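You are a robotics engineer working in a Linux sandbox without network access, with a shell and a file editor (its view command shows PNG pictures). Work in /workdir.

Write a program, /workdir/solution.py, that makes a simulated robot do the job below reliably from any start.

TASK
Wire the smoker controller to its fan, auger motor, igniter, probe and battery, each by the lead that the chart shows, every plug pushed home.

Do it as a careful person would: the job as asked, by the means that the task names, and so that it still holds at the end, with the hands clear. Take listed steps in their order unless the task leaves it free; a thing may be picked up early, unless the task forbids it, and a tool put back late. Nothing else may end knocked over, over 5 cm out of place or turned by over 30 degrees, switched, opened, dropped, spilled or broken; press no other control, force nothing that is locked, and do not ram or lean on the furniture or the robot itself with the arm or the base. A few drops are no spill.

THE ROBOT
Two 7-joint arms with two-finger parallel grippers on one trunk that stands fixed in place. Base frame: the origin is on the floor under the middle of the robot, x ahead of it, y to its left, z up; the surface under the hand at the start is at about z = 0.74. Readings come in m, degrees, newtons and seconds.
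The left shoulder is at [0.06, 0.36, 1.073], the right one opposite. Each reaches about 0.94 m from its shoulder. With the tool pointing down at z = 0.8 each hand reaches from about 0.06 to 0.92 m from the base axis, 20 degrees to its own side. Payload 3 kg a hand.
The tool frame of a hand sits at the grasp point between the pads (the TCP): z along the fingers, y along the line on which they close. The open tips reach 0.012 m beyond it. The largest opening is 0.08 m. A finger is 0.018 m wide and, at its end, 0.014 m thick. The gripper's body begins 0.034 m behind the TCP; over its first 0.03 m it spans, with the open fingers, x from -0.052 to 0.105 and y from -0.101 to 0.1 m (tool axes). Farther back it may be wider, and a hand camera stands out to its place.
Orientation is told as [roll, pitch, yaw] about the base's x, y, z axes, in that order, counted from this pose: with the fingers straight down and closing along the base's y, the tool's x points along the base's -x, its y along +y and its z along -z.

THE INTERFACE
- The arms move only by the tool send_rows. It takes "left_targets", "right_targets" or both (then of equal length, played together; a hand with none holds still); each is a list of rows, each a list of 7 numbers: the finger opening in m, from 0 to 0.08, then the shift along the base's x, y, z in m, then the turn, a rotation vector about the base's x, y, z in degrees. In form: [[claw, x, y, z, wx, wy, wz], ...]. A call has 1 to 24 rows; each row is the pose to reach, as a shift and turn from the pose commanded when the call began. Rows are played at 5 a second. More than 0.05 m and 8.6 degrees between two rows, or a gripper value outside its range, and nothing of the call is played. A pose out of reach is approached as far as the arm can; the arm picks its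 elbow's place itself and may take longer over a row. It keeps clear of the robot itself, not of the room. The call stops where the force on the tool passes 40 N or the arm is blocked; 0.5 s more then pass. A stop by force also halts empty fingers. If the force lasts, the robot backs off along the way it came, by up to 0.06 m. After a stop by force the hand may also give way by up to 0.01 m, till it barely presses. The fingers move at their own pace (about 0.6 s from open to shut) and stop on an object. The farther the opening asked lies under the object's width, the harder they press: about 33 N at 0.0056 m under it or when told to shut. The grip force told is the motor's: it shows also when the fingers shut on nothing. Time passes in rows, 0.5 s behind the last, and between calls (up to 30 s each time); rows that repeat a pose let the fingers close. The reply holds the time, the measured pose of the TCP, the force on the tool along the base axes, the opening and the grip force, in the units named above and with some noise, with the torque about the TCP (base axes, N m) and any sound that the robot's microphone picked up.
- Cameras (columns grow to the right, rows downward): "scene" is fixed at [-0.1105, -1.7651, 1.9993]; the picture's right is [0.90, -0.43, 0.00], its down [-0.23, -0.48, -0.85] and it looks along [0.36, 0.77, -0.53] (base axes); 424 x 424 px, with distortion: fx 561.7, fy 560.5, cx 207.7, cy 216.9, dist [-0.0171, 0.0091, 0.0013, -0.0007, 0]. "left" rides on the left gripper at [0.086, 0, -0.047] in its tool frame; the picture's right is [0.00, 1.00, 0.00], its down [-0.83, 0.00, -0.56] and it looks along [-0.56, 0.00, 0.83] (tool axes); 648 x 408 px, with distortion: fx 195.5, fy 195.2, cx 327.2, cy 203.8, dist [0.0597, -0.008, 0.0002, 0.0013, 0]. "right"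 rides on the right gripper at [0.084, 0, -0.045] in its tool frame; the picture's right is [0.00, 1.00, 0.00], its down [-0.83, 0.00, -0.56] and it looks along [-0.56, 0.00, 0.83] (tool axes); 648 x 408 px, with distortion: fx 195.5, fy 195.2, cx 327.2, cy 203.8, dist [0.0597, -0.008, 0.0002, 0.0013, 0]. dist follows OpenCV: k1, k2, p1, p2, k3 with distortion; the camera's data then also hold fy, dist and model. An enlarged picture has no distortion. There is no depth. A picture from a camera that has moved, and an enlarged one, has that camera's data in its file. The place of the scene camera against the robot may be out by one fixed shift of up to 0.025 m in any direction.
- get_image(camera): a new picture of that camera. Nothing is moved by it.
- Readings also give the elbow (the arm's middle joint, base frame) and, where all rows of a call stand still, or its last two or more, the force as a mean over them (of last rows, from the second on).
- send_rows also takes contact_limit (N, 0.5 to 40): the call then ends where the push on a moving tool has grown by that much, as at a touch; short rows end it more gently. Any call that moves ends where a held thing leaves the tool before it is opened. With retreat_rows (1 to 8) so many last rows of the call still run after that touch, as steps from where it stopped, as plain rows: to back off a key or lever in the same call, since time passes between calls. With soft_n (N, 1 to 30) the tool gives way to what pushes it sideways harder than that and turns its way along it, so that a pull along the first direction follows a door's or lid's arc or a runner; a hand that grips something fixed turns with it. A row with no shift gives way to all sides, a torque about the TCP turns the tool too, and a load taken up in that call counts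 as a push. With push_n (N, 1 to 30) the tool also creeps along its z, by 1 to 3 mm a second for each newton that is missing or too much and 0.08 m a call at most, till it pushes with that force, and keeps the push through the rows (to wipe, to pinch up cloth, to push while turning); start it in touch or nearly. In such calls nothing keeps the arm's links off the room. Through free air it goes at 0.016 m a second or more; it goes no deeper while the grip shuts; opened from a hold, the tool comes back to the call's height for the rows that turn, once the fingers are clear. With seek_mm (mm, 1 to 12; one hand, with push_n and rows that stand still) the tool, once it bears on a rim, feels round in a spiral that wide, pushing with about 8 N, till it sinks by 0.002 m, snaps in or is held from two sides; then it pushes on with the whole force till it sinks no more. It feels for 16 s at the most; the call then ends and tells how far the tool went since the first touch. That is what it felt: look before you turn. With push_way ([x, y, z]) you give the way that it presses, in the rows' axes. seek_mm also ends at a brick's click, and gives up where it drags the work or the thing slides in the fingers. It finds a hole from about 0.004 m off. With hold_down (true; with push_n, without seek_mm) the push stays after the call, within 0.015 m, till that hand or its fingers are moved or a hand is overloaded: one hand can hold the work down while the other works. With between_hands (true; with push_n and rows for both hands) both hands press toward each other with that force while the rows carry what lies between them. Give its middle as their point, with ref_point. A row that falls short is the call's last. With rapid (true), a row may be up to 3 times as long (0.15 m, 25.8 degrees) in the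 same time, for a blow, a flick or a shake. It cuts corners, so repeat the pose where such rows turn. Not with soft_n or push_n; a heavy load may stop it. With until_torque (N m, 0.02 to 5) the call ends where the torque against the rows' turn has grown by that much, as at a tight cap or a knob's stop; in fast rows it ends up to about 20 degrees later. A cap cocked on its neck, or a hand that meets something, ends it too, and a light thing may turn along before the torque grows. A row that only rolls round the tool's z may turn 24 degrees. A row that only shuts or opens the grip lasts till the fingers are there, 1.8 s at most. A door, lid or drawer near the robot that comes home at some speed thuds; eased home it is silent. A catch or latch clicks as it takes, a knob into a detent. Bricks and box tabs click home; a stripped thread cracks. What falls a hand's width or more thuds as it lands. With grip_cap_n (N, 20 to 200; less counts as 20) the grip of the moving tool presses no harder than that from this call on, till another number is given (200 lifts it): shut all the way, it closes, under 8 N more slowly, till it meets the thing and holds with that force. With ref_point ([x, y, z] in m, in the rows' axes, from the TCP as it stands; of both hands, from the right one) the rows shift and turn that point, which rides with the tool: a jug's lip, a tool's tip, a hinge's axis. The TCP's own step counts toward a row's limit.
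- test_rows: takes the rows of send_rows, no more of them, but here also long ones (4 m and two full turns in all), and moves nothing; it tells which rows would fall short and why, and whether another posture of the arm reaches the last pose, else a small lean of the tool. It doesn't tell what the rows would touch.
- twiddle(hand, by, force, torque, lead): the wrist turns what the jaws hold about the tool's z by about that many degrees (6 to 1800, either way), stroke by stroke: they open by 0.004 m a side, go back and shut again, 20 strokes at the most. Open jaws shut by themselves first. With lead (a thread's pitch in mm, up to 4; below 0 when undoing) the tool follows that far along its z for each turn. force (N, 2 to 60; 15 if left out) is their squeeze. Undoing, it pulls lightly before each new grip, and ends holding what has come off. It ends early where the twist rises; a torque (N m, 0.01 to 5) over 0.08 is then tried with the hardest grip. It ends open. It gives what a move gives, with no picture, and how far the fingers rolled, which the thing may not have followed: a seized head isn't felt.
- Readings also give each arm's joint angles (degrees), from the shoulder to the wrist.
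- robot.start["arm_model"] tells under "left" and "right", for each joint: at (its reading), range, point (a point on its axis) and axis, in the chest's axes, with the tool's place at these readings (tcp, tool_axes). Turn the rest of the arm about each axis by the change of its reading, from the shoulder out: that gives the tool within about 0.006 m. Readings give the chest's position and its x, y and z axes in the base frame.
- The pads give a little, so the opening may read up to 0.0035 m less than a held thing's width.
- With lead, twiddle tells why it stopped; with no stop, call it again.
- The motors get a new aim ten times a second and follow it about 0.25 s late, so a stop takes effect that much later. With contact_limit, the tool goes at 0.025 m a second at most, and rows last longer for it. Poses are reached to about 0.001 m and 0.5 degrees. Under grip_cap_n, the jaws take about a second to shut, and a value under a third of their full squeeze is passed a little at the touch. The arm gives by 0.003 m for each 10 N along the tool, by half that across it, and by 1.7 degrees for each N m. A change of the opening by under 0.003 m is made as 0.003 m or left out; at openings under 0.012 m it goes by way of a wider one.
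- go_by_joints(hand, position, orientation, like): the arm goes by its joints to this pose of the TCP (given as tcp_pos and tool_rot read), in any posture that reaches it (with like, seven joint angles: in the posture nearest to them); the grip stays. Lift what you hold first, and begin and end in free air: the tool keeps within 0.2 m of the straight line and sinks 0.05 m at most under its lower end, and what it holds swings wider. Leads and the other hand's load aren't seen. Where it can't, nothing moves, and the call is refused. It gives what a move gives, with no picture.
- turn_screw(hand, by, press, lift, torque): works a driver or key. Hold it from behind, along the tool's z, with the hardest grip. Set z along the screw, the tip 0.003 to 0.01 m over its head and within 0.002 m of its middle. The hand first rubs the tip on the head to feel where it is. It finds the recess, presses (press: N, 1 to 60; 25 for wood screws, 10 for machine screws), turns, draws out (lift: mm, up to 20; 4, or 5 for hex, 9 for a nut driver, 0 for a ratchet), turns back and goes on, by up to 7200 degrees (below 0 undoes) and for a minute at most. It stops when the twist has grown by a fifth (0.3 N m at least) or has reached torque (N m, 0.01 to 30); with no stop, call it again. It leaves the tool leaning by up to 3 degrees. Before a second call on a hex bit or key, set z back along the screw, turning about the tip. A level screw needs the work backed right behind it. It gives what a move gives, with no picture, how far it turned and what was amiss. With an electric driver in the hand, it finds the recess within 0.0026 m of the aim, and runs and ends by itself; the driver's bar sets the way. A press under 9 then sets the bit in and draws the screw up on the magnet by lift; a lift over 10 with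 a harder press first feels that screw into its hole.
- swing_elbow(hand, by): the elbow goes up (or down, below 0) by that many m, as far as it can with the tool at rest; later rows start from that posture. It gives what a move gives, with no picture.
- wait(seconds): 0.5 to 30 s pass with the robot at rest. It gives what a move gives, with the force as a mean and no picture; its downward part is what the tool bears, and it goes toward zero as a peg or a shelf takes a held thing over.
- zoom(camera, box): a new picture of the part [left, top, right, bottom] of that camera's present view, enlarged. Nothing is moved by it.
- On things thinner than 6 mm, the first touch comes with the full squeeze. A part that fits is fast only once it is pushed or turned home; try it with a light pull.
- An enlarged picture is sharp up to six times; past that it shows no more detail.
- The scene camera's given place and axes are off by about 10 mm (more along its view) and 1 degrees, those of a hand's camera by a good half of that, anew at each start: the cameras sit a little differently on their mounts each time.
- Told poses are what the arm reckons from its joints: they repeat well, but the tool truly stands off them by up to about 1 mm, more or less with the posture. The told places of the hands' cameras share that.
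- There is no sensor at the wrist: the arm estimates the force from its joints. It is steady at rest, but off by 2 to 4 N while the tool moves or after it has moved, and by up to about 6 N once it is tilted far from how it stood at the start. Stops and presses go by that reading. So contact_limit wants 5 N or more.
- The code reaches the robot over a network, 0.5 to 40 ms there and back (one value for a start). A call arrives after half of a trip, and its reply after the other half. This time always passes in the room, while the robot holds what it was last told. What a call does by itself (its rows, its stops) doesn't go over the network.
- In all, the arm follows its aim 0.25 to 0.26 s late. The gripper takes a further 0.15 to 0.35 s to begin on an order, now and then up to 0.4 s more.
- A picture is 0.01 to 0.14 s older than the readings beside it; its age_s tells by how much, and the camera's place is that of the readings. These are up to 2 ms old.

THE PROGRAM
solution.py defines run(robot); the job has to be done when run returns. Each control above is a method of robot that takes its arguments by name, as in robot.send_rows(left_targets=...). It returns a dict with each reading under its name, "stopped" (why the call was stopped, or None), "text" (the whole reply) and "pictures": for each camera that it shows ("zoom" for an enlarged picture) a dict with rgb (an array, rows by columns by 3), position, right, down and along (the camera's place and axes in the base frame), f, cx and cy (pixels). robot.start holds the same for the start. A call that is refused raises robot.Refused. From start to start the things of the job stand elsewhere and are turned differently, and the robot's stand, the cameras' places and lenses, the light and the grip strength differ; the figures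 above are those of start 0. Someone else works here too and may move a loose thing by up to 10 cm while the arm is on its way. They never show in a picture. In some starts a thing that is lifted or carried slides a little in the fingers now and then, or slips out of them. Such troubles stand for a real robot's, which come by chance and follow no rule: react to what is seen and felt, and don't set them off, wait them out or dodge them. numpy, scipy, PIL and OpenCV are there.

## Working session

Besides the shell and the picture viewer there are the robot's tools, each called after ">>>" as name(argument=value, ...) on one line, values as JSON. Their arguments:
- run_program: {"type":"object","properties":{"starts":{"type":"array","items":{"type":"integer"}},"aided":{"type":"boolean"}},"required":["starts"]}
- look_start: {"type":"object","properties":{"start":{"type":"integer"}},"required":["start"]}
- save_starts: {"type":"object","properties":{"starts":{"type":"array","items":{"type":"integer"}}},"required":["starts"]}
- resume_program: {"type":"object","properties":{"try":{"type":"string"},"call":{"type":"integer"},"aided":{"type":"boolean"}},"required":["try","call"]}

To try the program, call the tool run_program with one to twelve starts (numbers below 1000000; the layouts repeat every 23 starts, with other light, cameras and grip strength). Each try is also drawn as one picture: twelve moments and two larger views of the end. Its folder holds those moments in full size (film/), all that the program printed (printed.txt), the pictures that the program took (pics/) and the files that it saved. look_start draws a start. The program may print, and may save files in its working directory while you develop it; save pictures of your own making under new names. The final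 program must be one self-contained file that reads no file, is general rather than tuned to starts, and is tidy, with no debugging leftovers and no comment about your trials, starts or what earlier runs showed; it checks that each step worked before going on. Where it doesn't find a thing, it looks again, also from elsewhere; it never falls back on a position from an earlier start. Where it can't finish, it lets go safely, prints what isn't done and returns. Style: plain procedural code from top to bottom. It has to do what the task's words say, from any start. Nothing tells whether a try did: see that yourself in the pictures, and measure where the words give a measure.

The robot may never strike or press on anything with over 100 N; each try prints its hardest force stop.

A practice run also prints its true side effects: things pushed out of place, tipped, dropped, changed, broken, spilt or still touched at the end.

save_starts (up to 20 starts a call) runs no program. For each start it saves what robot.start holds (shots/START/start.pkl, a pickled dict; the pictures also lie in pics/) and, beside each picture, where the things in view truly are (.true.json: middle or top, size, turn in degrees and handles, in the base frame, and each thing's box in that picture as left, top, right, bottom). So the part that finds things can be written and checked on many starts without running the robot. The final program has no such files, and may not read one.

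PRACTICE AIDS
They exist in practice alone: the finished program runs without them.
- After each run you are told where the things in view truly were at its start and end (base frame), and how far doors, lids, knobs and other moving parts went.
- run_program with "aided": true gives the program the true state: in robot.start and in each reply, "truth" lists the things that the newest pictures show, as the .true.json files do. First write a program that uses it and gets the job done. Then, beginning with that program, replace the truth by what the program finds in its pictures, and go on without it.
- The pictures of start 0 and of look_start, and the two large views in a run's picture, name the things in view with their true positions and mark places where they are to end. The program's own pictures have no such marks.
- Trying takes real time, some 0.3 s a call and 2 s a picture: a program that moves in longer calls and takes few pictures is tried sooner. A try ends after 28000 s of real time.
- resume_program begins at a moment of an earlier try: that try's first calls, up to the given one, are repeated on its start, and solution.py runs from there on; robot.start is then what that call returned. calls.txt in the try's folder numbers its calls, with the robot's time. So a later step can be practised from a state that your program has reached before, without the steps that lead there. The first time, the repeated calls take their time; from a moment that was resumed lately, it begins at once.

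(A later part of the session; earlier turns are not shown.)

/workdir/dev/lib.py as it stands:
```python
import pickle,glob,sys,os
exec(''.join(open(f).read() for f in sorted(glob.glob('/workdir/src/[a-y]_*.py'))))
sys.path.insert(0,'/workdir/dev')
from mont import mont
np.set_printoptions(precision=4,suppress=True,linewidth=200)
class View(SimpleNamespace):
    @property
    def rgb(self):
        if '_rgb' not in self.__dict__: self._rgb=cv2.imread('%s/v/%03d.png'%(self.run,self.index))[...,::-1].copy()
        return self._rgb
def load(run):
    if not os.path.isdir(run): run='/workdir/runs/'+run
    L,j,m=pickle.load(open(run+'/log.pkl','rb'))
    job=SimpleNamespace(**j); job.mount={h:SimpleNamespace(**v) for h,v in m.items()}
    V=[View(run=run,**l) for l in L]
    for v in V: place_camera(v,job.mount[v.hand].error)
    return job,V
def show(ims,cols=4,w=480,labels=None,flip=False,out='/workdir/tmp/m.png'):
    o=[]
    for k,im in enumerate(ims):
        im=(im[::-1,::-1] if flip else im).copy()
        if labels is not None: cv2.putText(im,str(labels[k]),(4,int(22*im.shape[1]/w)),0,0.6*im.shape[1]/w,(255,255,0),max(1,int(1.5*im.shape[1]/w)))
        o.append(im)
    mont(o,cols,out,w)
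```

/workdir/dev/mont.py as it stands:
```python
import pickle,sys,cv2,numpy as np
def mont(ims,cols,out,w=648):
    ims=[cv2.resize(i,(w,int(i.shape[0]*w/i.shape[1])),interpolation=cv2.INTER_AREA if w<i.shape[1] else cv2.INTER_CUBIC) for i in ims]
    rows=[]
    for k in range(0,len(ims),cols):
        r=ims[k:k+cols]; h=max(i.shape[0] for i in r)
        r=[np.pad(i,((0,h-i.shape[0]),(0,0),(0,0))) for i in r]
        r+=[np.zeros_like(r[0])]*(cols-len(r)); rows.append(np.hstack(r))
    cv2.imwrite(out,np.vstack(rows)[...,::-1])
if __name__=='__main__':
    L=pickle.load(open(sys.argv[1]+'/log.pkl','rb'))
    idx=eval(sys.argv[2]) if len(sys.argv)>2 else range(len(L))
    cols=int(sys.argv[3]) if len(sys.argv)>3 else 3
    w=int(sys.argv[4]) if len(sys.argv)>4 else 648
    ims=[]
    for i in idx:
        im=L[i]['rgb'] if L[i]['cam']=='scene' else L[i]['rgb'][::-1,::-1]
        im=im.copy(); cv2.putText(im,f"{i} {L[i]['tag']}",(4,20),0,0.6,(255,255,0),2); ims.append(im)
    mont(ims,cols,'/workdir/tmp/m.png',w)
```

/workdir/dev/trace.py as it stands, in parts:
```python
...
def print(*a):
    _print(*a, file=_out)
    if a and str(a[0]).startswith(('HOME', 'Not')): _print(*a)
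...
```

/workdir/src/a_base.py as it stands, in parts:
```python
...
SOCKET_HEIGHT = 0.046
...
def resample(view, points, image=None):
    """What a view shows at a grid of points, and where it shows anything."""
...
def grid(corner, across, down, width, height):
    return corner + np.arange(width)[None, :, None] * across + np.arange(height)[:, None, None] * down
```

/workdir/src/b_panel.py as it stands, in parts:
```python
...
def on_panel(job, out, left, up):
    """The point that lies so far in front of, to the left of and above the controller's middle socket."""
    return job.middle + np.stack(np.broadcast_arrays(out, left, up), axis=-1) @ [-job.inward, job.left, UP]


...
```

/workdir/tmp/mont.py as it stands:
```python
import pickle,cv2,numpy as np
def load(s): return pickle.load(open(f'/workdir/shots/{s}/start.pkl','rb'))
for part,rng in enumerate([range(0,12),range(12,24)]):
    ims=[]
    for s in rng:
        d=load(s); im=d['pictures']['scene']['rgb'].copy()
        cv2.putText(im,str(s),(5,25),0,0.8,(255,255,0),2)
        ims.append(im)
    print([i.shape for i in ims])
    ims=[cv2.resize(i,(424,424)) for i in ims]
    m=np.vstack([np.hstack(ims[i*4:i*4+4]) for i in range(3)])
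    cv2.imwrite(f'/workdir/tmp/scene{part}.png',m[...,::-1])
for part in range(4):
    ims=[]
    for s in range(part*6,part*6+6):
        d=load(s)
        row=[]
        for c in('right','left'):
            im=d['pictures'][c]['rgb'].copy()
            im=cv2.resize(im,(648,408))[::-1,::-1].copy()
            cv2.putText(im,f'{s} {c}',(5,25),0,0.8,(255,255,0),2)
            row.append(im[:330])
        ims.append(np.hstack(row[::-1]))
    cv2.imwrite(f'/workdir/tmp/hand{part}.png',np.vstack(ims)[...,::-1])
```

View /workdir/runs/012_start2/film.png

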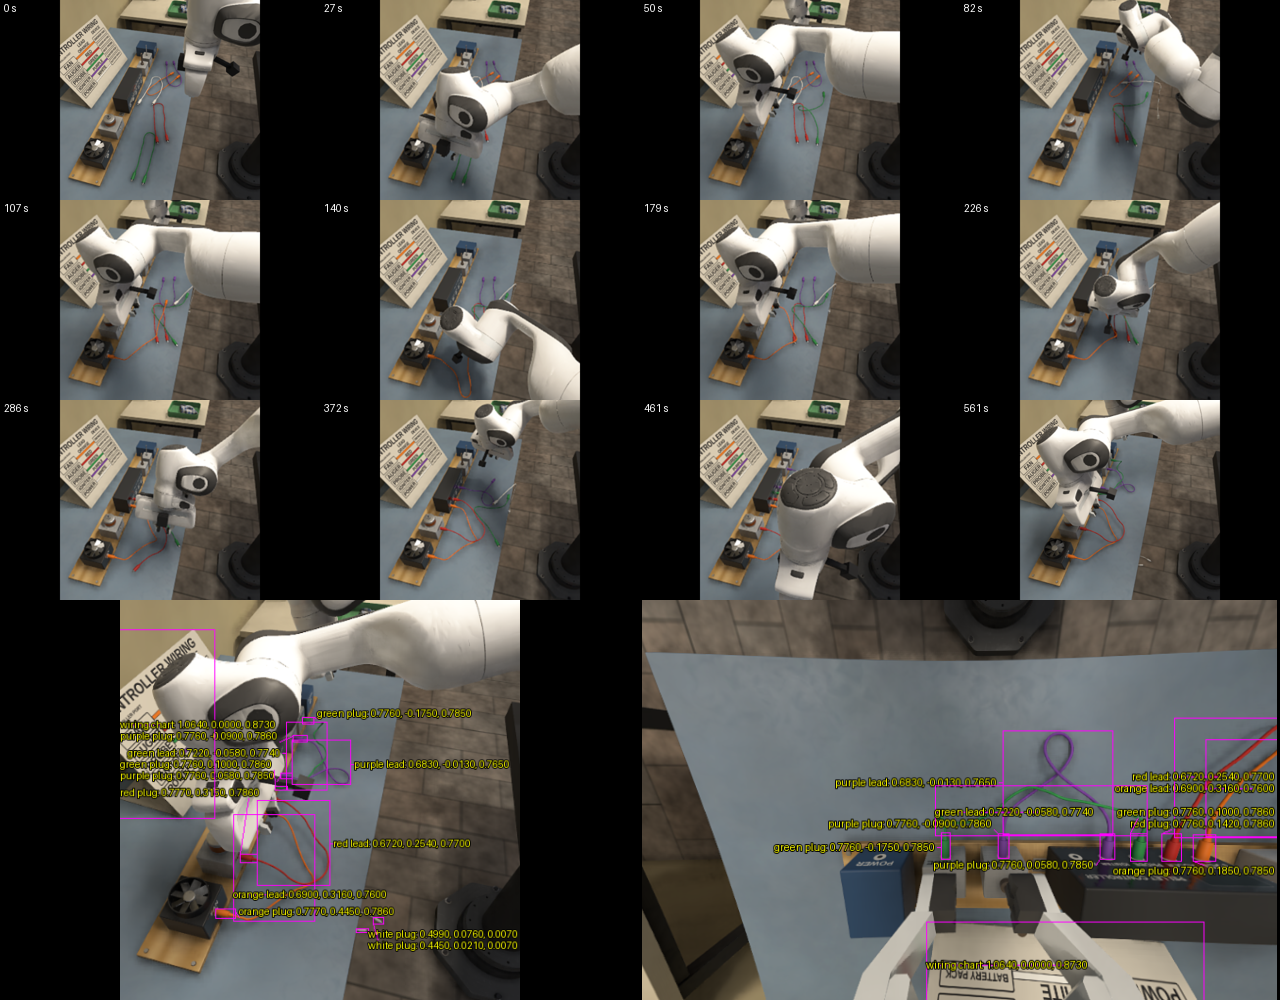

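```bash
cd /workdir; cut -c1-260 runs/012_start13/trace.txt | grep -v "^   ring\|^   fit2" | awk '!/^SURVEY/ || length($0)>70' | head -170
```

```text
SURVEY #39 v26 t23 lead orange home [] o(0.233 -0.180 h-102) o(0.191 -0.187 h-102) r(0.120 +0.193 h72) r(0.163 +0.203 h72) p(0.139 -0.354 h-72) p(0.098 -0.338 h-72) g(0.045 +0.329 h96) g(0.090 +0.320 h102) w(0.121 -0.046 h66) w(0.162 -0.028 h66)
 take make_room red left body (0.122 +0.187 h72) cost 0.00 v30
   shut w=0.0117 z=0.3 F [-1.8  1.6  3.3]
   -> cost 0.01 w=0.0117
   place (0.197 -0.332 h-90) flip 0.0
SURVEY #58 v32 t50 lead orange home [] o(0.232 -0.193 h-102) o(0.191 -0.188 h-102) r(0.178 +0.003 h54) r(0.196 -0.330 h-90) p(0.098 -0.338 h-72) p(0.138 -0.356 h-72) g(0.046 +0.326 h102) g(0.090 +0.319 h102) w(0.121 -0.047 h66) w(0.162 -0.029 h66)
 take make_room green left cable s=0.19 o=0.020 (0.043 +0.125 h-15) cost 1.19 v36
   shut w=0.0025 z=0.6 F [-2.9  0.1  3.6]
   -> cost 1.31 w=0.0025
   place (0.116 +0.227 h60) flip 180.0
SURVEY #76 v37 t74 lead orange home [] o(0.232 -0.192 h-102) o(0.192 -0.190 h-102) r(0.180 +0.002 h54) r(0.196 -0.330 h-90) p(0.139 -0.354 h-72) p(0.098 -0.338 h-72) g(0.226 +0.383 h120) g(0.062 +0.440 h66) w(0.122 -0.048 h66) w(0.162 -0.028 h66)
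 take advance orange left body (0.231 -0.186 h-102) cost 1.15 v41
   shut w=0.0117 z=0.7 F [-2.8  0.6  5.1]
   -> cost 1.09 w=0.0117
   plug_in socket 0 #84 v43
   push 0.001 depth -3.0 [-14.8   0.5   2.2]  0.0117
   push 0.005 depth -1.5 [-21.9   0.9   4.4]  0.0117
   push 0.008 depth 0.0 [-29.1   1.6   2.2] heard: snap 0.0117
SURVEY #99 v44 t104 lead orange home [0] o(0.193 -0.185 h-102) r(0.176 -0.001 h60) r(0.192 -0.300 h-102) p(0.139 -0.354 h-72) p(0.098 -0.338 h-72) g(0.227 +0.384 h120) g(0.061 +0.439 h66) w(0.137 -0.022 h54) w(0.123 -0.042 h60)
SURVEY #104 v48 t106 lead orange home [0] o(0.193 -0.187 h-102) r(0.177 -0.003 h60) r(0.192 -0.301 h-102) p(0.139 -0.354 h-72) p(0.098 -0.339 h-72) g(0.227 +0.384 h120) g(0.061 +0.439 h66) w(0.127 -0.050 h60) w(0.133 -0.012 h60)
 take advance orange left cable s=0.04 o=0.036 (0.181 -0.145 h60) cost 3.96 v52
   shut w=0.0035 z=0.6 F [-3.2  1.2  5.1]
   -> cost 3.70 w=0.0035
   place (0.178 -0.081 h-120) flip 0.0
SURVEY #122 v53 t135 lead orange home [0] o(0.207 -0.098 h-144) r(0.175 -0.002 h60) r(0.194 -0.303 h-90) p(0.112 -0.263 h-78) p(0.167 -0.285 h-84) g(0.062 +0.439 h66) g(0.227 +0.384 h120) w(0.125 -0.008 h66) w(0.119 -0.036 h78)
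 take advance orange left body (0.201 -0.094 h-144) cost 3.11 v57
   shut w=0.0115 z=3.9 F [ 0.3 -2.9  9.4]
   -> cost 3.09 w=0.0115
   plug_in socket 5 #130 v59
   push 0.001 depth -4.1 [-6.5 -3.2 -3. ]  0.012
   push 0.005 depth -1.1 [-17.2  -4.3  -1. ]  0.0117
   push 0.008 depth 0.3 [-23.5  -4.3   0.3]  0.0117
   push 0.011 depth 2.9 [-26.1  -1.9   0.6]  0.0117
   push 0.001 depth -1.5 [-7.3 -1.7 -2.1]  0.0117
   push 0.005 depth 0.7 [-12.5  -4.   -2.3]  0.0117
   push 0.008 depth 2.1 [-18.3  -5.8  -2. ]  0.0117
   push 0.011 depth 3.2 [-23.2  -6.1   0.1]  0.0117
   place (0.164 +0.042 h-120) flip 0.0
SURVEY #157 v61 t184 lead orange home [0] o(0.171 +0.046 h-24) r(0.175 -0.001 h60) r(0.194 -0.303 h-90) p(0.107 -0.270 h-72) p(0.167 -0.279 h-72) g(0.225 +0.384 h114) g(0.061 +0.439 h66) w(0.127 -0.013 h66) w(0.116 -0.034 h78)
 take advance orange left body (0.177 +0.048 h-24) cost 0.03 v65
   shut w=0.0117 z=0.6 F [-2.8 -0.8  2.9]
   -> cost 1.58 w=0.0117
   plug_in socket 5 #165 v67
   push 0.001 depth -0.8 [-5.1 -1.5 -3.1]  0.0117
   push 0.005 depth 1.4 [-10.   -2.   -3.3]  0.0117
   push 0.008 depth 2.5 [-15.6  -1.6  -0.3]  0.0117
   push 0.011 depth 3.7 [-22.5  -1.4   1.3]  0.0117
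   push 0.001 depth -1.4 [-4.4 -2.  -3. ]  0.0117
   push 0.005 depth 1.7 [-9.8 -1.6 -2. ]  0.0117
   push 0.008 depth 3.1 [-14.9  -1.9  -0.8]  0.0117
   push 0.011 depth 3.6 [-24.   -1.7   1. ]  0.0117
   place (0.209 +0.042 h-120) flip 0.0
SURVEY #192 v69 t229 lead orange home [0] o(0.209 +0.060 h-24) r(0.177 -0.003 h60) r(0.194 -0.305 h-90) p(0.107 -0.270 h-72) p(0.167 -0.279 h-72) g(0.225 +0.384 h114) g(0.061 +0.438 h66) w(0.127 -0.013 h66) w(0.118 -0.036 h78)
 take advance orange left body (0.215 +0.063 h-24) cost 0.98 v73
   shut w=0.0117 z=0.6 F [0.2 0.6 5.3]
   -> cost 0.00 w=0.0117
   plug_in socket 5 #200 v75
   push 0.001 depth -3.3 [-13.4  -2.2   2.1]  0.0115
   push 0.005 depth -2.2 [-24.5  -2.5   5.1]  0.0115
   push 0.008 depth -1.0 [-31.6  -4.1   6.6]  0.0115
   push 0.011 depth 4.2 [-25.8  -1.2   6.3]  0.0115
   push 0.001 depth -0.5 [-5.3 -1.7  1.7]  0.0115
   push 0.005 depth 1.8 [-10.6  -1.7   1.3]  0.0115
   push 0.008 depth 2.7 [-20.2  -1.5   4.2]  0.0115
   push 0.011 depth 3.2 [-27.9  -3.2   6. ]  0.0115
   place (0.164 +0.042 h-120) flip 0.0
SURVEY #227 v77 t276 lead orange home [0] o(0.158 +0.052 h-0) r(0.175 -0.001 h60) r(0.194 -0.303 h-90) p(0.107 -0.270 h-72) p(0.166 -0.281 h-72) g(0.225 +0.383 h120) g(0.061 +0.438 h66) w(0.127 -0.012 h66) w(0.116 -0.033 h78)
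 take advance orange left body (0.165 +0.052 h-0) cost 0.91 v81
   shut w=0.0122 z=0.7 F [-0.6 -1.4  4.3]
   -> cost 2.04 w=0.0120
   plug_in socket 5 #235 v83
   push 0.001 depth -6.2 [-23.2  -1.2   0.2]  0.0117
   push 0.001 depth -4.2 [-19.2  -0.7  -1.6]  0.0117
   push 0.005 depth -2.3 [-23.5  -2.   -2.7]  0.0117
   push 0.008 depth 0.1 [-24.7  -0.5  -3.5]  0.012
   push 0.011 depth 2.8 [-25.8  -1.1  -7.2]  0.0124
   place (0.209 +0.042 h-120) flip 0.0
SURVEY #259 v85 t318 lead orange home [0] o(0.200 +0.051 h-30) r(0.177 -0.003 h60) r(0.194 -0.305 h-90) p(0.107 -0.270 h-72) p(0.167 -0.279 h-72) g(0.225 +0.384 h114) g(0.063 +0.438 h66) w(0.126 -0.012 h66) w(0.118 -0.036 h78)
 take advance orange left body (0.206 +0.054 h-30) cost 1.17 v89
   !! #265 t328 stopped in row 4 (left hand): the force on the tool passed its limit at 40 N (the readings are from after the stop); the commanded pose is n []
   move failed take {'left': array([-0.,  1.,  2.,  0., -0.,  0.])}
   -> None
SURVEY #272 v91 t333 lead orange home [0] o(0.202 +0.051 h-30) r(0.175 -0.001 h60) r(0.194 -0.303 h-90) p(0.107 -0.268 h-72) p(0.167 -0.279 h-72) g(0.061 +0.438 h66) g(0.225 +0.382 h120) w(0.127 -0.014 h66) w(0.119 -0.043 h78)
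 take advance orange left cable s=0.06 o=0.020 (0.151 +0.094 h30) cost 0.83 v95
   -> None
SURVEY #281 v96 t343 lead orange home [0] o(0.197 +0.051 h-30) r(0.175 -0.001 h60) r(0.194 -0.303 h-90) p(0.107 -0.269 h-72) p(0.166 -0.280 h-72) g(0.225 +0.383 h120) g(0.061 +0.438 h66) w(0.127 -0.013 h66) w(0.118 -0.036 h78)
 take advance orange left cable s=0.05 o=0.020 (0.159 +0.090 h-150) cost 0.84 v100
   shut w=0.0000 z=0.5 F [-1.  -1.   7.4]
   -> None
SURVEY #296 v101 t366 lead orange home [0] o(0.199 +0.060 h-24) r(0.176 -0.003 h60) r(0.194 -0.305 h-90) p(0.107 -0.270 h-72) p(0.166 -0.280 h-72) g(0.227 +0.384 h120) g(0.063 +0.439 h66) w(0.127 -0.013 h66) w(0.118 -0.036 h78)
 take advance orange left body (0.205 +0.062 h-24) cost 2.31 v105
   shut w=0.0117 z=3.1 F [0.7 3.2 9.1]
   -> cost 2.15 w=0.0115
   plug_in socket 5 #304 v107
   push 0.001 depth -5.8 [-22.1  -0.5  -3.2]  0.0117
   push 0.001 depth -4.6 [-17.9   1.3   0.3]  0.0117
   push 0.005 depth -2.3 [-20.3   0.1  -2.7]  0.012
   push 0.008 depth 0.3 [-21.3  -1.8  -5.2]  0.0122
   push 0.011 depth 5.8 [-17.4  -0.1  -5.2]  0.0122
   place (0.149 +0.042 h-120) flip 0.0
SURVEY #328 v109 t410 lead orange home [0] o(0.141 +0.011 h-36) r(0.177 -0.003 h60) r(0.194 -0.305 h-90) p(0.107 -0.268 h-72) p(0.167 -0.279 h-72) g(0.225 +0.384 h114) g(0.063 +0.438 h66) w(0.120 -0.042 h78) w(0.124 -0.007 h66)
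 take advance orange left body (0.147 +0.015 h-36) cost 1.36 v113
   shut w=0.0117 z=3.6 F [1.  0.2 5.2]
   -> cost 2.42 w=0.0117
   plug_in socket 5 #336 v115
   push 0.001 depth -5.3 [-21.2  -0.5  -1.4]  0.0117
   push 0.005 depth -2.8 [-24.2  -0.9  -4.4]  0.0117
   push 0.008 depth -0.2 [-26.1  -1.5  -5.1]  0.0122
   push 0.011 depth 2.1 [-24.9  -0.9  -8. ]  0.0122
   push 0.001 depth 0.6 [-0.4 -1.1 -2.6]  0.012
   push 0.005 depth 2.3 [-11.    0.1   0.2]  0.012
   push 0.008 depth 2.5 [-17.9  -1.1   1.5]  0.012
   push 0.011 depth 5.7 [-17.1  -1.4  -1.5]  0.0122
   place (0.209 +0.042 h-120) flip 0.0
SURVEY #363 v117 t455 lead orange home [0] o(0.205 +0.043 h-72) r(0.176 -0.002 h60) r(0.194 -0.303 h-90) p(0.106 -0.269 h-72) p(0.166 -0.280 h-72) g(0.225 +0.383 h120) g(0.061 +0.438 h66) w(0.123 -0.008 h66) w(0.117 -0.037 h78)
 take advance orange left body (0.207 +0.049 h-72) cost 1.75 v121
   shut w=0.0120 z=0.7 F [ 0.1 -1.7 -1.1]
   -> cost 0.63 w=0.0120
   plug_in socket 5 #371 v123
   push 0.001 depth -2.3 [-10.4  -0.9  -4.7]  0.012
   push 0.005 depth 0.6 [-13.8  -1.   -4.1] heard: snap 0.012
SURVEY #385 v124 t482 lead red home [0, 5] r(0.175 +0.000 h60) r(0.194 -0.302 h-90) p(0.107 -0.268 h-72) p(0.166 -0.280 h-72) g(0.226 +0.383 h120) g(0.062 +0.438 h66) w(0.127 -0.012 h66) w(0.117 -0.035 h78)
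 take make_room white left body (0.119 -0.041 h78) cost 0.99 v128
   shut w=0.0000 z=12.7 F [-1.5 -2.6 26.4]
   -> None
SURVEY #399 v130 t500 lead red home [0, 5] r(0.181 -0.005 h60) r(0.194 -0.303 h-90) p(0.107 -0.268 h-72) p(0.166 -0.280 h-72) g(0.227 +0.384 h120) g(0.061 +0.439 h66) w(0.125 -0.016 h66) w(0.114 -0.042 h72)
 take make_room white right cable s=0.11 o=0.020 (0.067 -0.143 h-30) cost 1.03 v134
   shut w=0.0028 z=-0.2 F [0.2 2.  3. ]
   -> cost 1.05 w=0.0028
   place (0.137 -0.312 h90) flip 180.0
SURVEY #417 v135 t525 lead red home [0, 5] r(0.176 -0.002 h60) r(0.197 -0.307 h-90) p(0.168 -0.277 h-72) p(0.112 -0.269 h-78) g(0.227 +0.384 h120) g(0.063 +0.437 h66) w(0.177 -0.421 h-138) w(0.258 -0.223 h96)
 take advance red left body (0.179 -0.008 h60) cost 0.00 v139
   shut w=0.0120 z=0.4 F [-1.5  0.7  2.6]
   -> cost 0.06 w=0.0120
   plug_in socket 1 #425 v141
   push 0.001 depth -3.5 [-14.7  -1.5   0. ]  0.012
   push 0.005 depth -2.5 [-24.6  -0.1   1.5]  0.012
   push 0.008 depth -0.0 [-28.    1.1   2.9] heard: snap 0.012
SURVEY #440 v142 t552 lead red home [0, 1, 5] r(0.193 -0.226 h-114) p(0.167 -0.278 h-72) p(0.111 -0.271 h-78) g(0.225 +0.384 h114) g(0.061 +0.438 h66) w(0.178 -0.422 h-138)
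 take advance red left body (0.190 -0.220 h-114) cost 2.44 v146
   shut w=0.0120 z=2.5 F [ 1.6 -1.2  3.8]
   -> cost 2.65 w=0.0117
   plug_in socket 6 #448 v148
   push 0.001 depth -1.7 [-10.4  -0.7  -0.3] heard: snap 0.0117
SURVEY #461 v149 t580 lead purple home [0, 1, 5, 6] p(0.175 -0.277 h-78) p(0.111 -0.270 h-78) g(0.227 +0.384 h120) g(0.061 +0.439 h66) w(0.178 -0.422 h-138)
 take advance purple right body (0.176 -0.270 h-78) cost 0.03 v153
   shut w=0.0117 z=-0.0 F [1.7 1.1 3.6]
   -> cost 0.00 w=0.0117
   plug_in socket 3 #469 v155
   push 0.001 depth -3.4 [-12.3   0.    0.9]  0.0117
   push 0.005 depth -1.9 [-24.1  -3.9   3.2]  0.0117
   push 0.008 depth -0.5 [-28.9  -5.3   6.4] heard: snap 0.0117
SURVEY #484 v156 t608 lead purple home [0, 1, 3, 5, 6] p(0.136 -0.132 h-96) g(0.226 +0.383 h120) g(0.063 +0.438 h66) w(0.180 -0.414 h-150) w(0.253 -0.236 h114)
 take advance purple right body (0.135 -0.125 h-96) cost 0.00 v160
   -> None
SURVEY #493 v161 t619 lead purple home [0, 1, 3, 5, 6] p(0.136 -0.133 h-96) g(0.227 +0.384 h120) g(0.063 +0.439 h66) w(0.182 -0.414 h-150) w(0.256 -0.235 h120)
 take advance purple right body (0.135 -0.126 h-96) cost 1.50 v165
   -> None
SURVEY #502 v166 t629 lead purple home [0, 1, 3, 5, 6] p(0.136 -0.133 h-96) g(0.227 +0.384 h120) g(0.063 +0.439 h66) w(0.181 -0.414 h-150) w(0.256 -0.235 h120)
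 take advance purple right cable s=0.06 o=0.020 (0.121 -0.067 h75) cost 0.82 v170
   shut w=0.0028 z=-0.1 F [0.9 0.3 0.8]
   -> cost 0.82 w=0.0025
   place (0.137 -0.127 h90) flip 180.0
SURVEY #520 v171 t652 lead purple home [0, 1, 3, 5, 6] p(0.126 -0.190 h-78) g(0.227 +0.384 h120) g(0.061 +0.439 h66) w(0.182 -0.414 h-150) w(0.256 -0.235 h120)
 take advance purple right body (0.128 -0.184 h-78) cost 0.00 v175
   shut w=0.0117 z=-0.2 F [ 0.1 -0.2  1.1]
   -> cost 0.15 w=0.0117
   plug_in socket 7 #528 v177
   push 0.001 depth -3.7 [-14.2  -0.8   2.4]  0.0117
   push 0.005 depth -0.7 [-17.2  -1.6   4.2]  0.0117
```

```bash
cd /workdir; cat > tmp/s1.py <<'E'
exec(open('/workdir/dev/lib.py').read())
job,V=load(sys.argv[1]); idx=eval(sys.argv[2])
cols=int(sys.argv[3]) if len(sys.argv)>3 else 4
w=int(sys.argv[4]) if len(sys.argv)>4 else 400
show([V[i].rgb for i in idx],cols,w,['%d %s'%(i,V[i].tag[:8]) for i in idx],flip=len(sys.argv)>5)
E
python3 tmp/s1.py 012_start13 "[43,59,60,67,68,75,76,83,107,115,116,123]" 4 400
```

```text
(no output)
```

View /workdir/tmp/m.png

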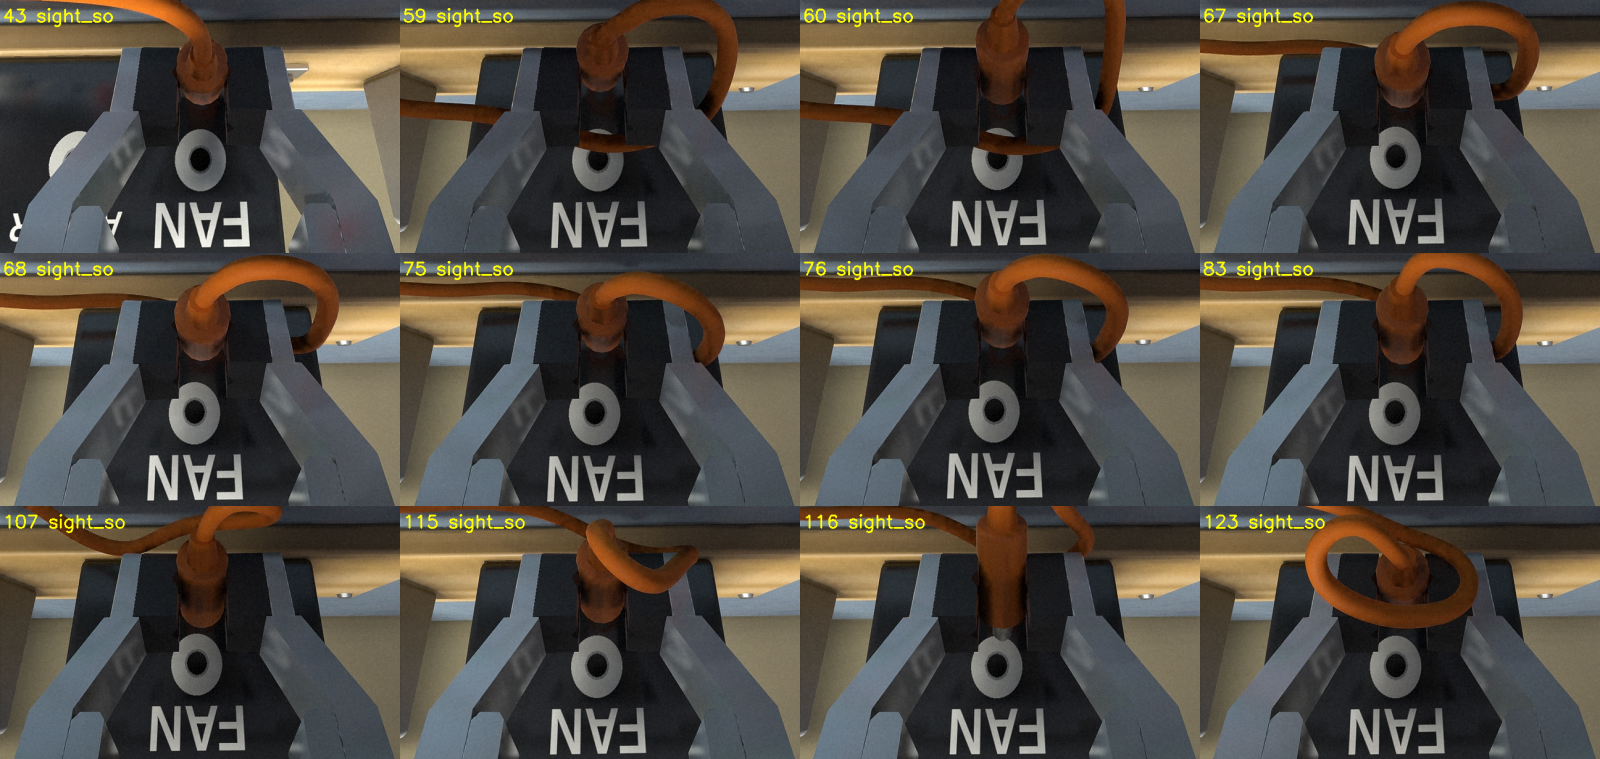

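```bash
cd /workdir; cat > dev/seq.py <<'E'
# usage: seq.py RUN first last [step mm] -> tmp/m.png : top-down mosaics of the surveys with the actions that followed
exec(open('/workdir/dev/lib.py').read())
import re
run=sys.argv[1]; job,V=load(run)
first,last=int(sys.argv[2]),int(sys.argv[3]); mm=float(sys.argv[4]) if len(sys.argv)>4 else 2.0
L,R=(float(sys.argv[5]),float(sys.argv[6])) if len(sys.argv)>5 else (0.56,-0.52)
lines=open('/workdir/runs/%s/trace.txt'%run).read().splitlines()
S=[i for i,l in enumerate(lines) if l.startswith('SURVEY')]
def mosaic(views):
    st=mm/1000
    pts=grid(on_panel(job,-0.01,L,0.003-SOCKET_HEIGHT),-job.left*st,-job.inward*st,int((L-R)/st),int(0.31/st))
    out=np.zeros((*pts.shape[:2],3),np.uint8); near=np.full(pts.shape[:2],np.inf)
    for v in views:
        im,ins=resample(v,pts,cv2.GaussianBlur(v.rgb,(0,0),0.5*mm)); d=np.where(ins,np.linalg.norm(pts-v.origin,axis=2),np.inf)
        out[d<near]=im[d<near]; near=np.minimum(near,d)
    return out
def px(o,l): return (int((L-l)*1000/mm),int((o+0.01)*1000/mm))
ims=[]
for n in range(first,min(last+1,len(S))):
    i=S[n]; v=int(re.search(r' v(\d+)',lines[i]).group(1)); im=mosaic(V[v:v+4])
    txt='%d v%d'%(n,v)
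    for l in lines[i+1:S[n+1] if n+1<len(S) else None]:
        m=re.search(r'\(([\d.]+) ([+-][\d.]+) h(-?\d+)\)',l)
        if m and (l.startswith(' take') or l.startswith('   place')):
            o,a,h=map(float,m.groups()); c=(255,255,0) if l.startswith(' take') else (0,255,255)
            p=px(o,a); q=px(o-0.03*np.cos(np.radians(h)),a+0.03*np.sin(np.radians(h)))
            cv2.circle(im,p,3,c,1); cv2.line(im,p,q,c,1)
            if l.startswith(' take'): txt+=' '+' '.join(l.split()[2:5])
        if 'plug_in' in l: txt+=' ->'+l.split()[2]
        if 'snap' in l: txt+=' OK'
        if 'thud' in l: txt+=' THUD'
        if '-> None' in l: txt+=' none'
    cv2.putText(im,txt,(2,im.shape[0]-4),0,0.45,(255,255,255),1)
    ims.append(np.pad(im,((1,1),(1,1),(0,0))))
cols=max(1,1650//ims[0].shape[1]); cols=min(cols,len(ims))
while len(ims)%cols: ims.append(ims[0]*0)
cv2.imwrite('/workdir/tmp/m.png',np.vstack([np.hstack(ims[k:k+cols]) for k in range(0,len(ims),cols)])[...,::-1])
print(len(S),'surveys')
E
python3 dev/seq.py 012_start2 0 17
```

```text
36 surveys
```

View /workdir/tmp/m.png

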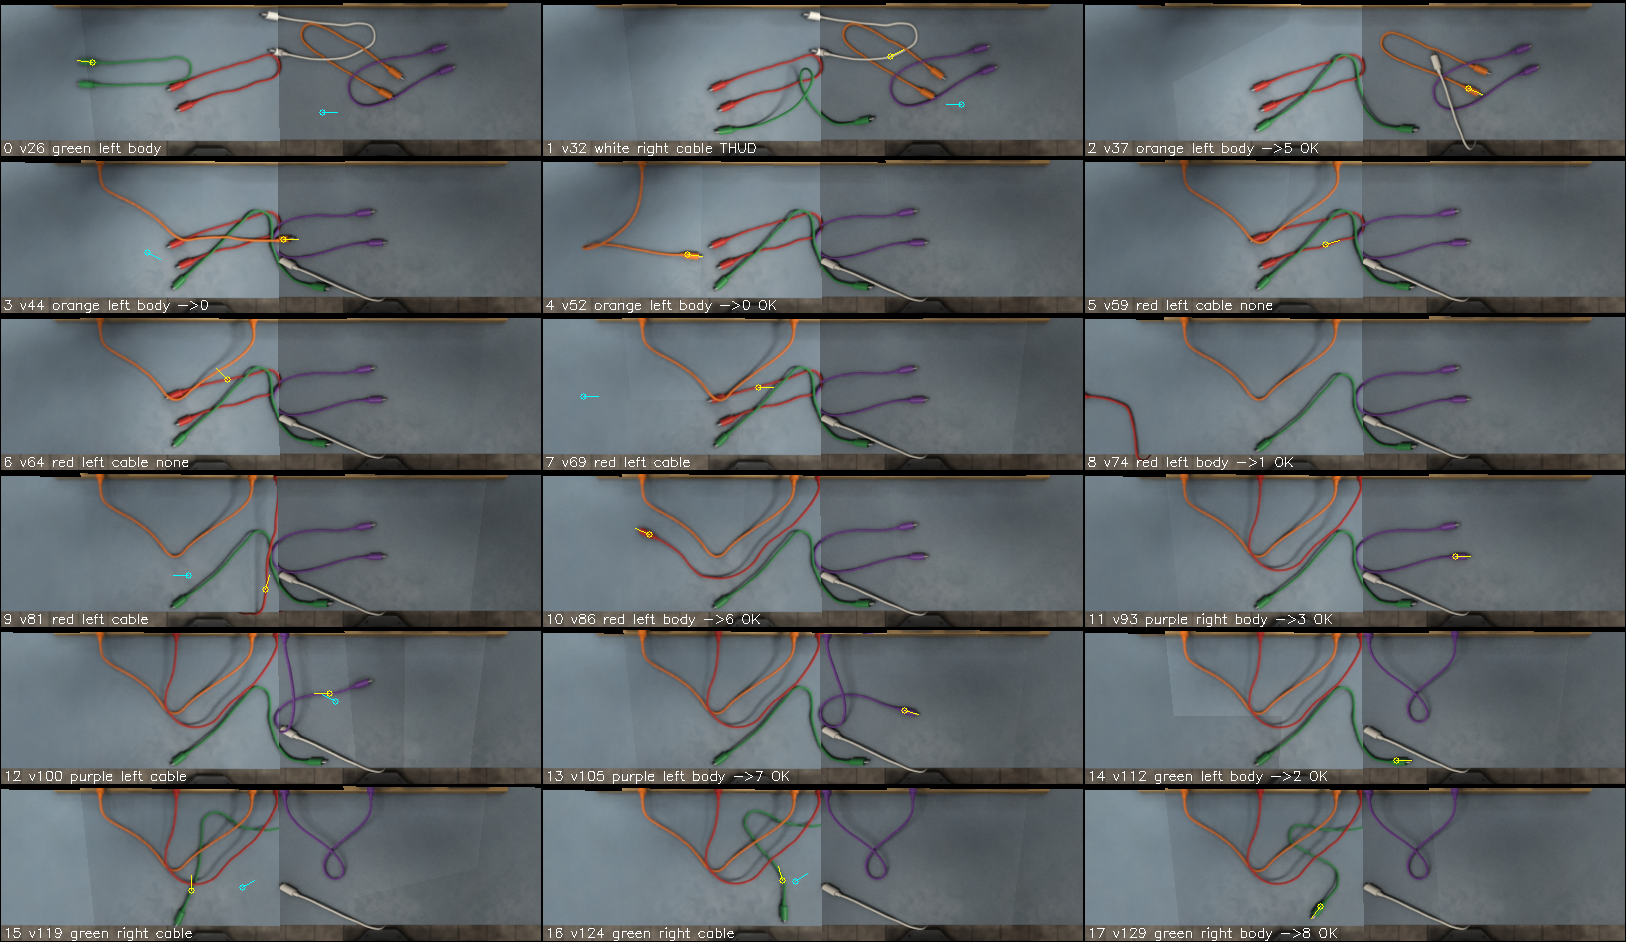

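```bash
cd /workdir; python3 dev/seq.py 012_start13 0 26; grep -A100 "SURVEY #520" runs/012_start13/trace.txt | grep -v "ring\|fit2\|push\|shut" | cut -c1-150 | head -50
```

```text
45 surveys
SURVEY #520 v171 t652 lead purple home [0, 1, 3, 5, 6] p(0.126 -0.190 h-78) g(0.227 +0.384 h120) g(0.061 +0.439 h66) w(0.182 -0.414 h-150) w(0.256 -0.
 take advance purple right body (0.128 -0.184 h-78) cost 0.00 v175
   -> cost 0.15 w=0.0117
   plug_in socket 7 #528 v177
SURVEY #543 v178 t680 lead green home [0, 1, 3, 5, 6, 7] g(0.227 +0.384 h120) g(0.062 +0.438 h66) w(0.181 -0.414 h-150) w(0.256 -0.235 h120)
 take advance green left body (0.224 +0.378 h120) cost 0.00 v182
   -> cost 0.06 w=0.0117
   plug_in socket 2 #551 v184
   !! #559 t703 stopped in row 1 (left hand): the force on the tool passed its limit at 53 N (the readings are from after the stop); the commanded pos
SURVEY #567 v185 t710 lead green home [0, 1, 2, 3, 5, 6, 7] g(0.077 +0.294 h66) w(0.182 -0.414 h-150) w(0.254 -0.236 h114)
 take advance green left cable s=0.08 o=0.020 (0.115 +0.219 h60) cost 0.85 v189
   -> cost 1.13 w=0.0028
   place (0.197 +0.157 h90) flip 0.0
SURVEY #585 v190 t734 lead green home [0, 1, 2, 3, 5, 6, 7] g(0.197 +0.216 h90) w(0.182 -0.414 h-150) w(0.252 -0.239 h114)
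 take advance green right body (0.197 +0.209 h90) cost 0.30 v194
   -> cost 0.80 w=0.0120
   plug_in socket 8 #593 v196
SURVEY #607 v197 t761 lead white home [0, 1, 2, 3, 5, 6, 7, 8] w(0.182 -0.414 h-150) w(0.256 -0.235 h120)
 take advance white right body (0.253 -0.241 h120) cost 0.00 v201
   -> cost 0.00 w=0.0117
   plug_in socket 4 #615 v203
   !! #623 t784 stopped in row 1 (right hand): the force on the tool passed its limit at 40 N (the readings are from after the stop); the commanded po
   place (0.212 -0.046 h90) flip 0.0
SURVEY #642 v205 t806 lead white home [0, 1, 2, 3, 5, 6, 7, 8] w(0.242 -0.270 h-168) w(0.217 -0.055 h90)
 take advance white right body (0.217 -0.062 h90) cost 0.00 v209
   -> cost 0.30 w=0.0117
   plug_in socket 4 #650 v211
   !! #656 t827 stopped in row 2 (right hand): the force on the tool passed its limit at 40 N (the readings are from after the stop); the commanded po
   place (0.185 +0.255 h60) flip 0.0
   !! #669 t845  ['heard: thud, thud']
SURVEY #675 v213 t850 lead white home [0, 1, 2, 3, 5, 6, 7, 8] 
SURVEY #680 v217 t851 lead white home [0, 1, 2, 3, 5, 6, 7, 8] 
SURVEY #685 v221 t852 lead white home [0, 1, 2, 3, 5, 6, 7, 8] 
SURVEY #690 v225 t854 lead white home [0, 1, 2, 3, 5, 6, 7, 8] 
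SURVEY #695 v229 t855 lead white home [0, 1, 2, 3, 5, 6, 7, 8] 
SURVEY #700 v233 t856 lead white home [0, 1, 2, 3, 5, 6, 7, 8] 
SURVEY #705 v237 t858 lead white home [0, 1, 2, 3, 5, 6, 7, 8] 
SURVEY #710 v241 t859 lead white home [0, 1, 2, 3, 5, 6, 7, 8] 
SURVEY #715 v245 t861 lead white home [0, 1, 2, 3, 5, 6, 7, 8] 
SURVEY #720 v249 t862 lead white home [0, 1, 2, 3, 5, 6, 7, 8] 
SURVEY #725 v253 t863 lead white home [0, 1, 2, 3, 5, 6, 7, 8] 
SURVEY #730 v257 t865 lead white home [0, 1, 2, 3, 5, 6, 7, 8] 
SURVEY #735 v261 t866 lead white home [0, 1, 2, 3, 5, 6, 7, 8] 
SURVEY #740 v265 t867 lead white home [0, 1, 2, 3, 5, 6, 7, 8] 
SURVEY #745 v269 t869 lead white home [0, 1, 2, 3, 5, 6, 7, 8] 
SURVEY #750 v273 t870 lead white home [0, 1, 2, 3, 5, 6, 7, 8] 
HOME [0, 1, 2, 3, 5, 6, 7, 8] 871.4
```

View /workdir/tmp/m.png

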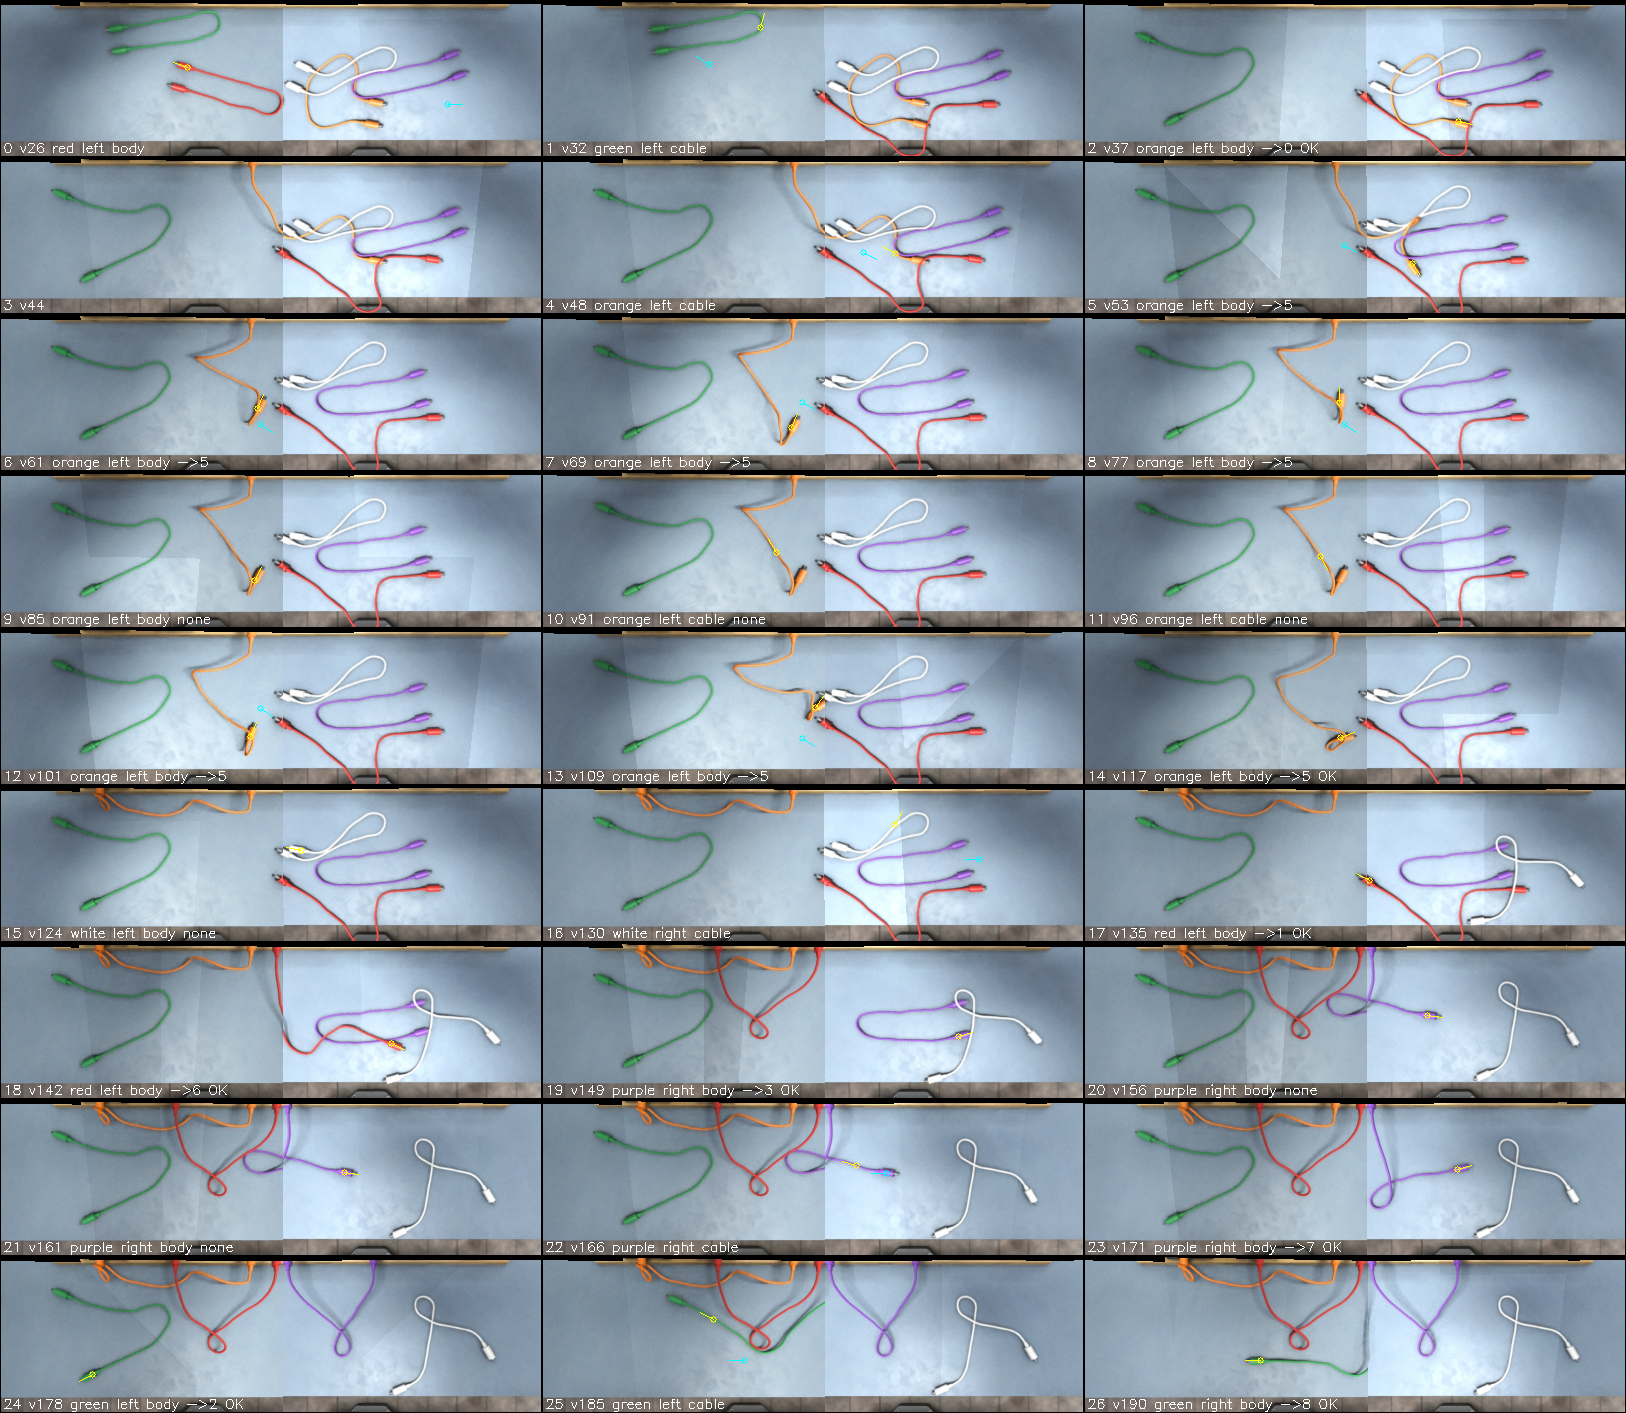

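```bash
cd /workdir; for s in 0 17; do echo == $s; awk '/^ take/{t=$0} /plug_in/{t=$0} /stopped/{match($0,/at [0-9]+ N/); print t, "|", $2, $6, substr($0,RSTART,RLENGTH)}' runs/012_start$s/trace.txt | cut -c1-120; done; python3 - <<'E'
exec(open('/workdir/dev/lib.py').read())
for s in (0,2,13,17):
    job,V=load('012_start%d'%s); print(s,np.round(job.free,3),job.middle,job.table)
E
python3 dev/seq.py 012_start17 0 23 2.0 0.52 -0.5
```

```text
== 0
   plug_in socket 3 #529 v189 | #535 row at 40 N
   plug_in socket 3 #529 v189 | #543 row at 44 N
   plug_in socket 3 #562 v197 | #569 row at 44 N
   plug_in socket 3 #562 v197 | #576 row at 46 N
== 17
 take make_room red left body (0.137 +0.335 h84) cost 0.07 v30 | #45 row at 40 N
 take advance red left cable s=0.07 o=0.020 (0.087 +0.019 h-15) cost 0.85 v79 | #199 row at 40 N
 take advance red left cable s=0.17 o=0.020 (0.209 +0.031 h-165) cost 1.14 v109 | #261 row at 50 N
 take advance red left cable s=0.17 o=0.020 (0.209 +0.031 h-165) cost 1.14 v109 | #263 row at 52 N
 take advance red left cable s=0.17 o=0.020 (0.209 +0.031 h-165) cost 1.14 v109 | #264 row 
 take advance purple left cable s=0.20 o=0.020 (0.063 +0.125 h-15) cost 1.27 v182 | #433 row at 53 N
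   plug_in socket 4 #622 v323 | #637 row at 67 N
   plug_in socket 4 #656 v331 | #664 row at 52 N
   plug_in socket 4 #691 v339 | #699 row at 48 N
   plug_in socket 4 #691 v339 | #707 row at 50 N
   plug_in socket 4 #761 v355 | #769 row at 42 N
   plug_in socket 4 #761 v355 | #774 row at 40 N
   plug_in socket 4 #793 v363 | #807 row at 40 N
   plug_in socket 4 #826 v371 | #831 row at 47 N
   plug_in socket 4 #855 v379 | #862 row at 44 N
   plug_in socket 4 #855 v379 | #870 row at 40 N
   plug_in socket 4 #889 v387 | #897 row at 43 N
   plug_in socket 4 #889 v387 | #904 row at 70 N
   plug_in socket 4 #923 v395 | #931 row at 40 N
   plug_in socket 4 #923 v395 | #939 row at 45 N
   plug_in socket 4 #1042 v425 | #1049 row at 43 N
   plug_in socket 4 #1090 v439 | #1098 row at 46 N
   plug_in socket 4 #1090 v439 | #1106 row at 48 N
   plug_in socket 4 #1125 v447 | #1140 row at 61 N
0 [ 0.012  0.264  0.632 -0.628] [ 0.7903 -0.0503  0.7855] 0.7395078755217237
2 [ 0.012  0.264  0.636 -0.624] [0.7902 0.0993 0.7861] 0.7400942741014417
13 [ 0.012  0.264  0.636 -0.624] [0.7893 0.0501 0.7856] 0.7396323495011466
17 [ 0.012  0.264  0.64  -0.624] [0.7904 0.1475 0.7842] 0.7381622941090216
79 surveys
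```

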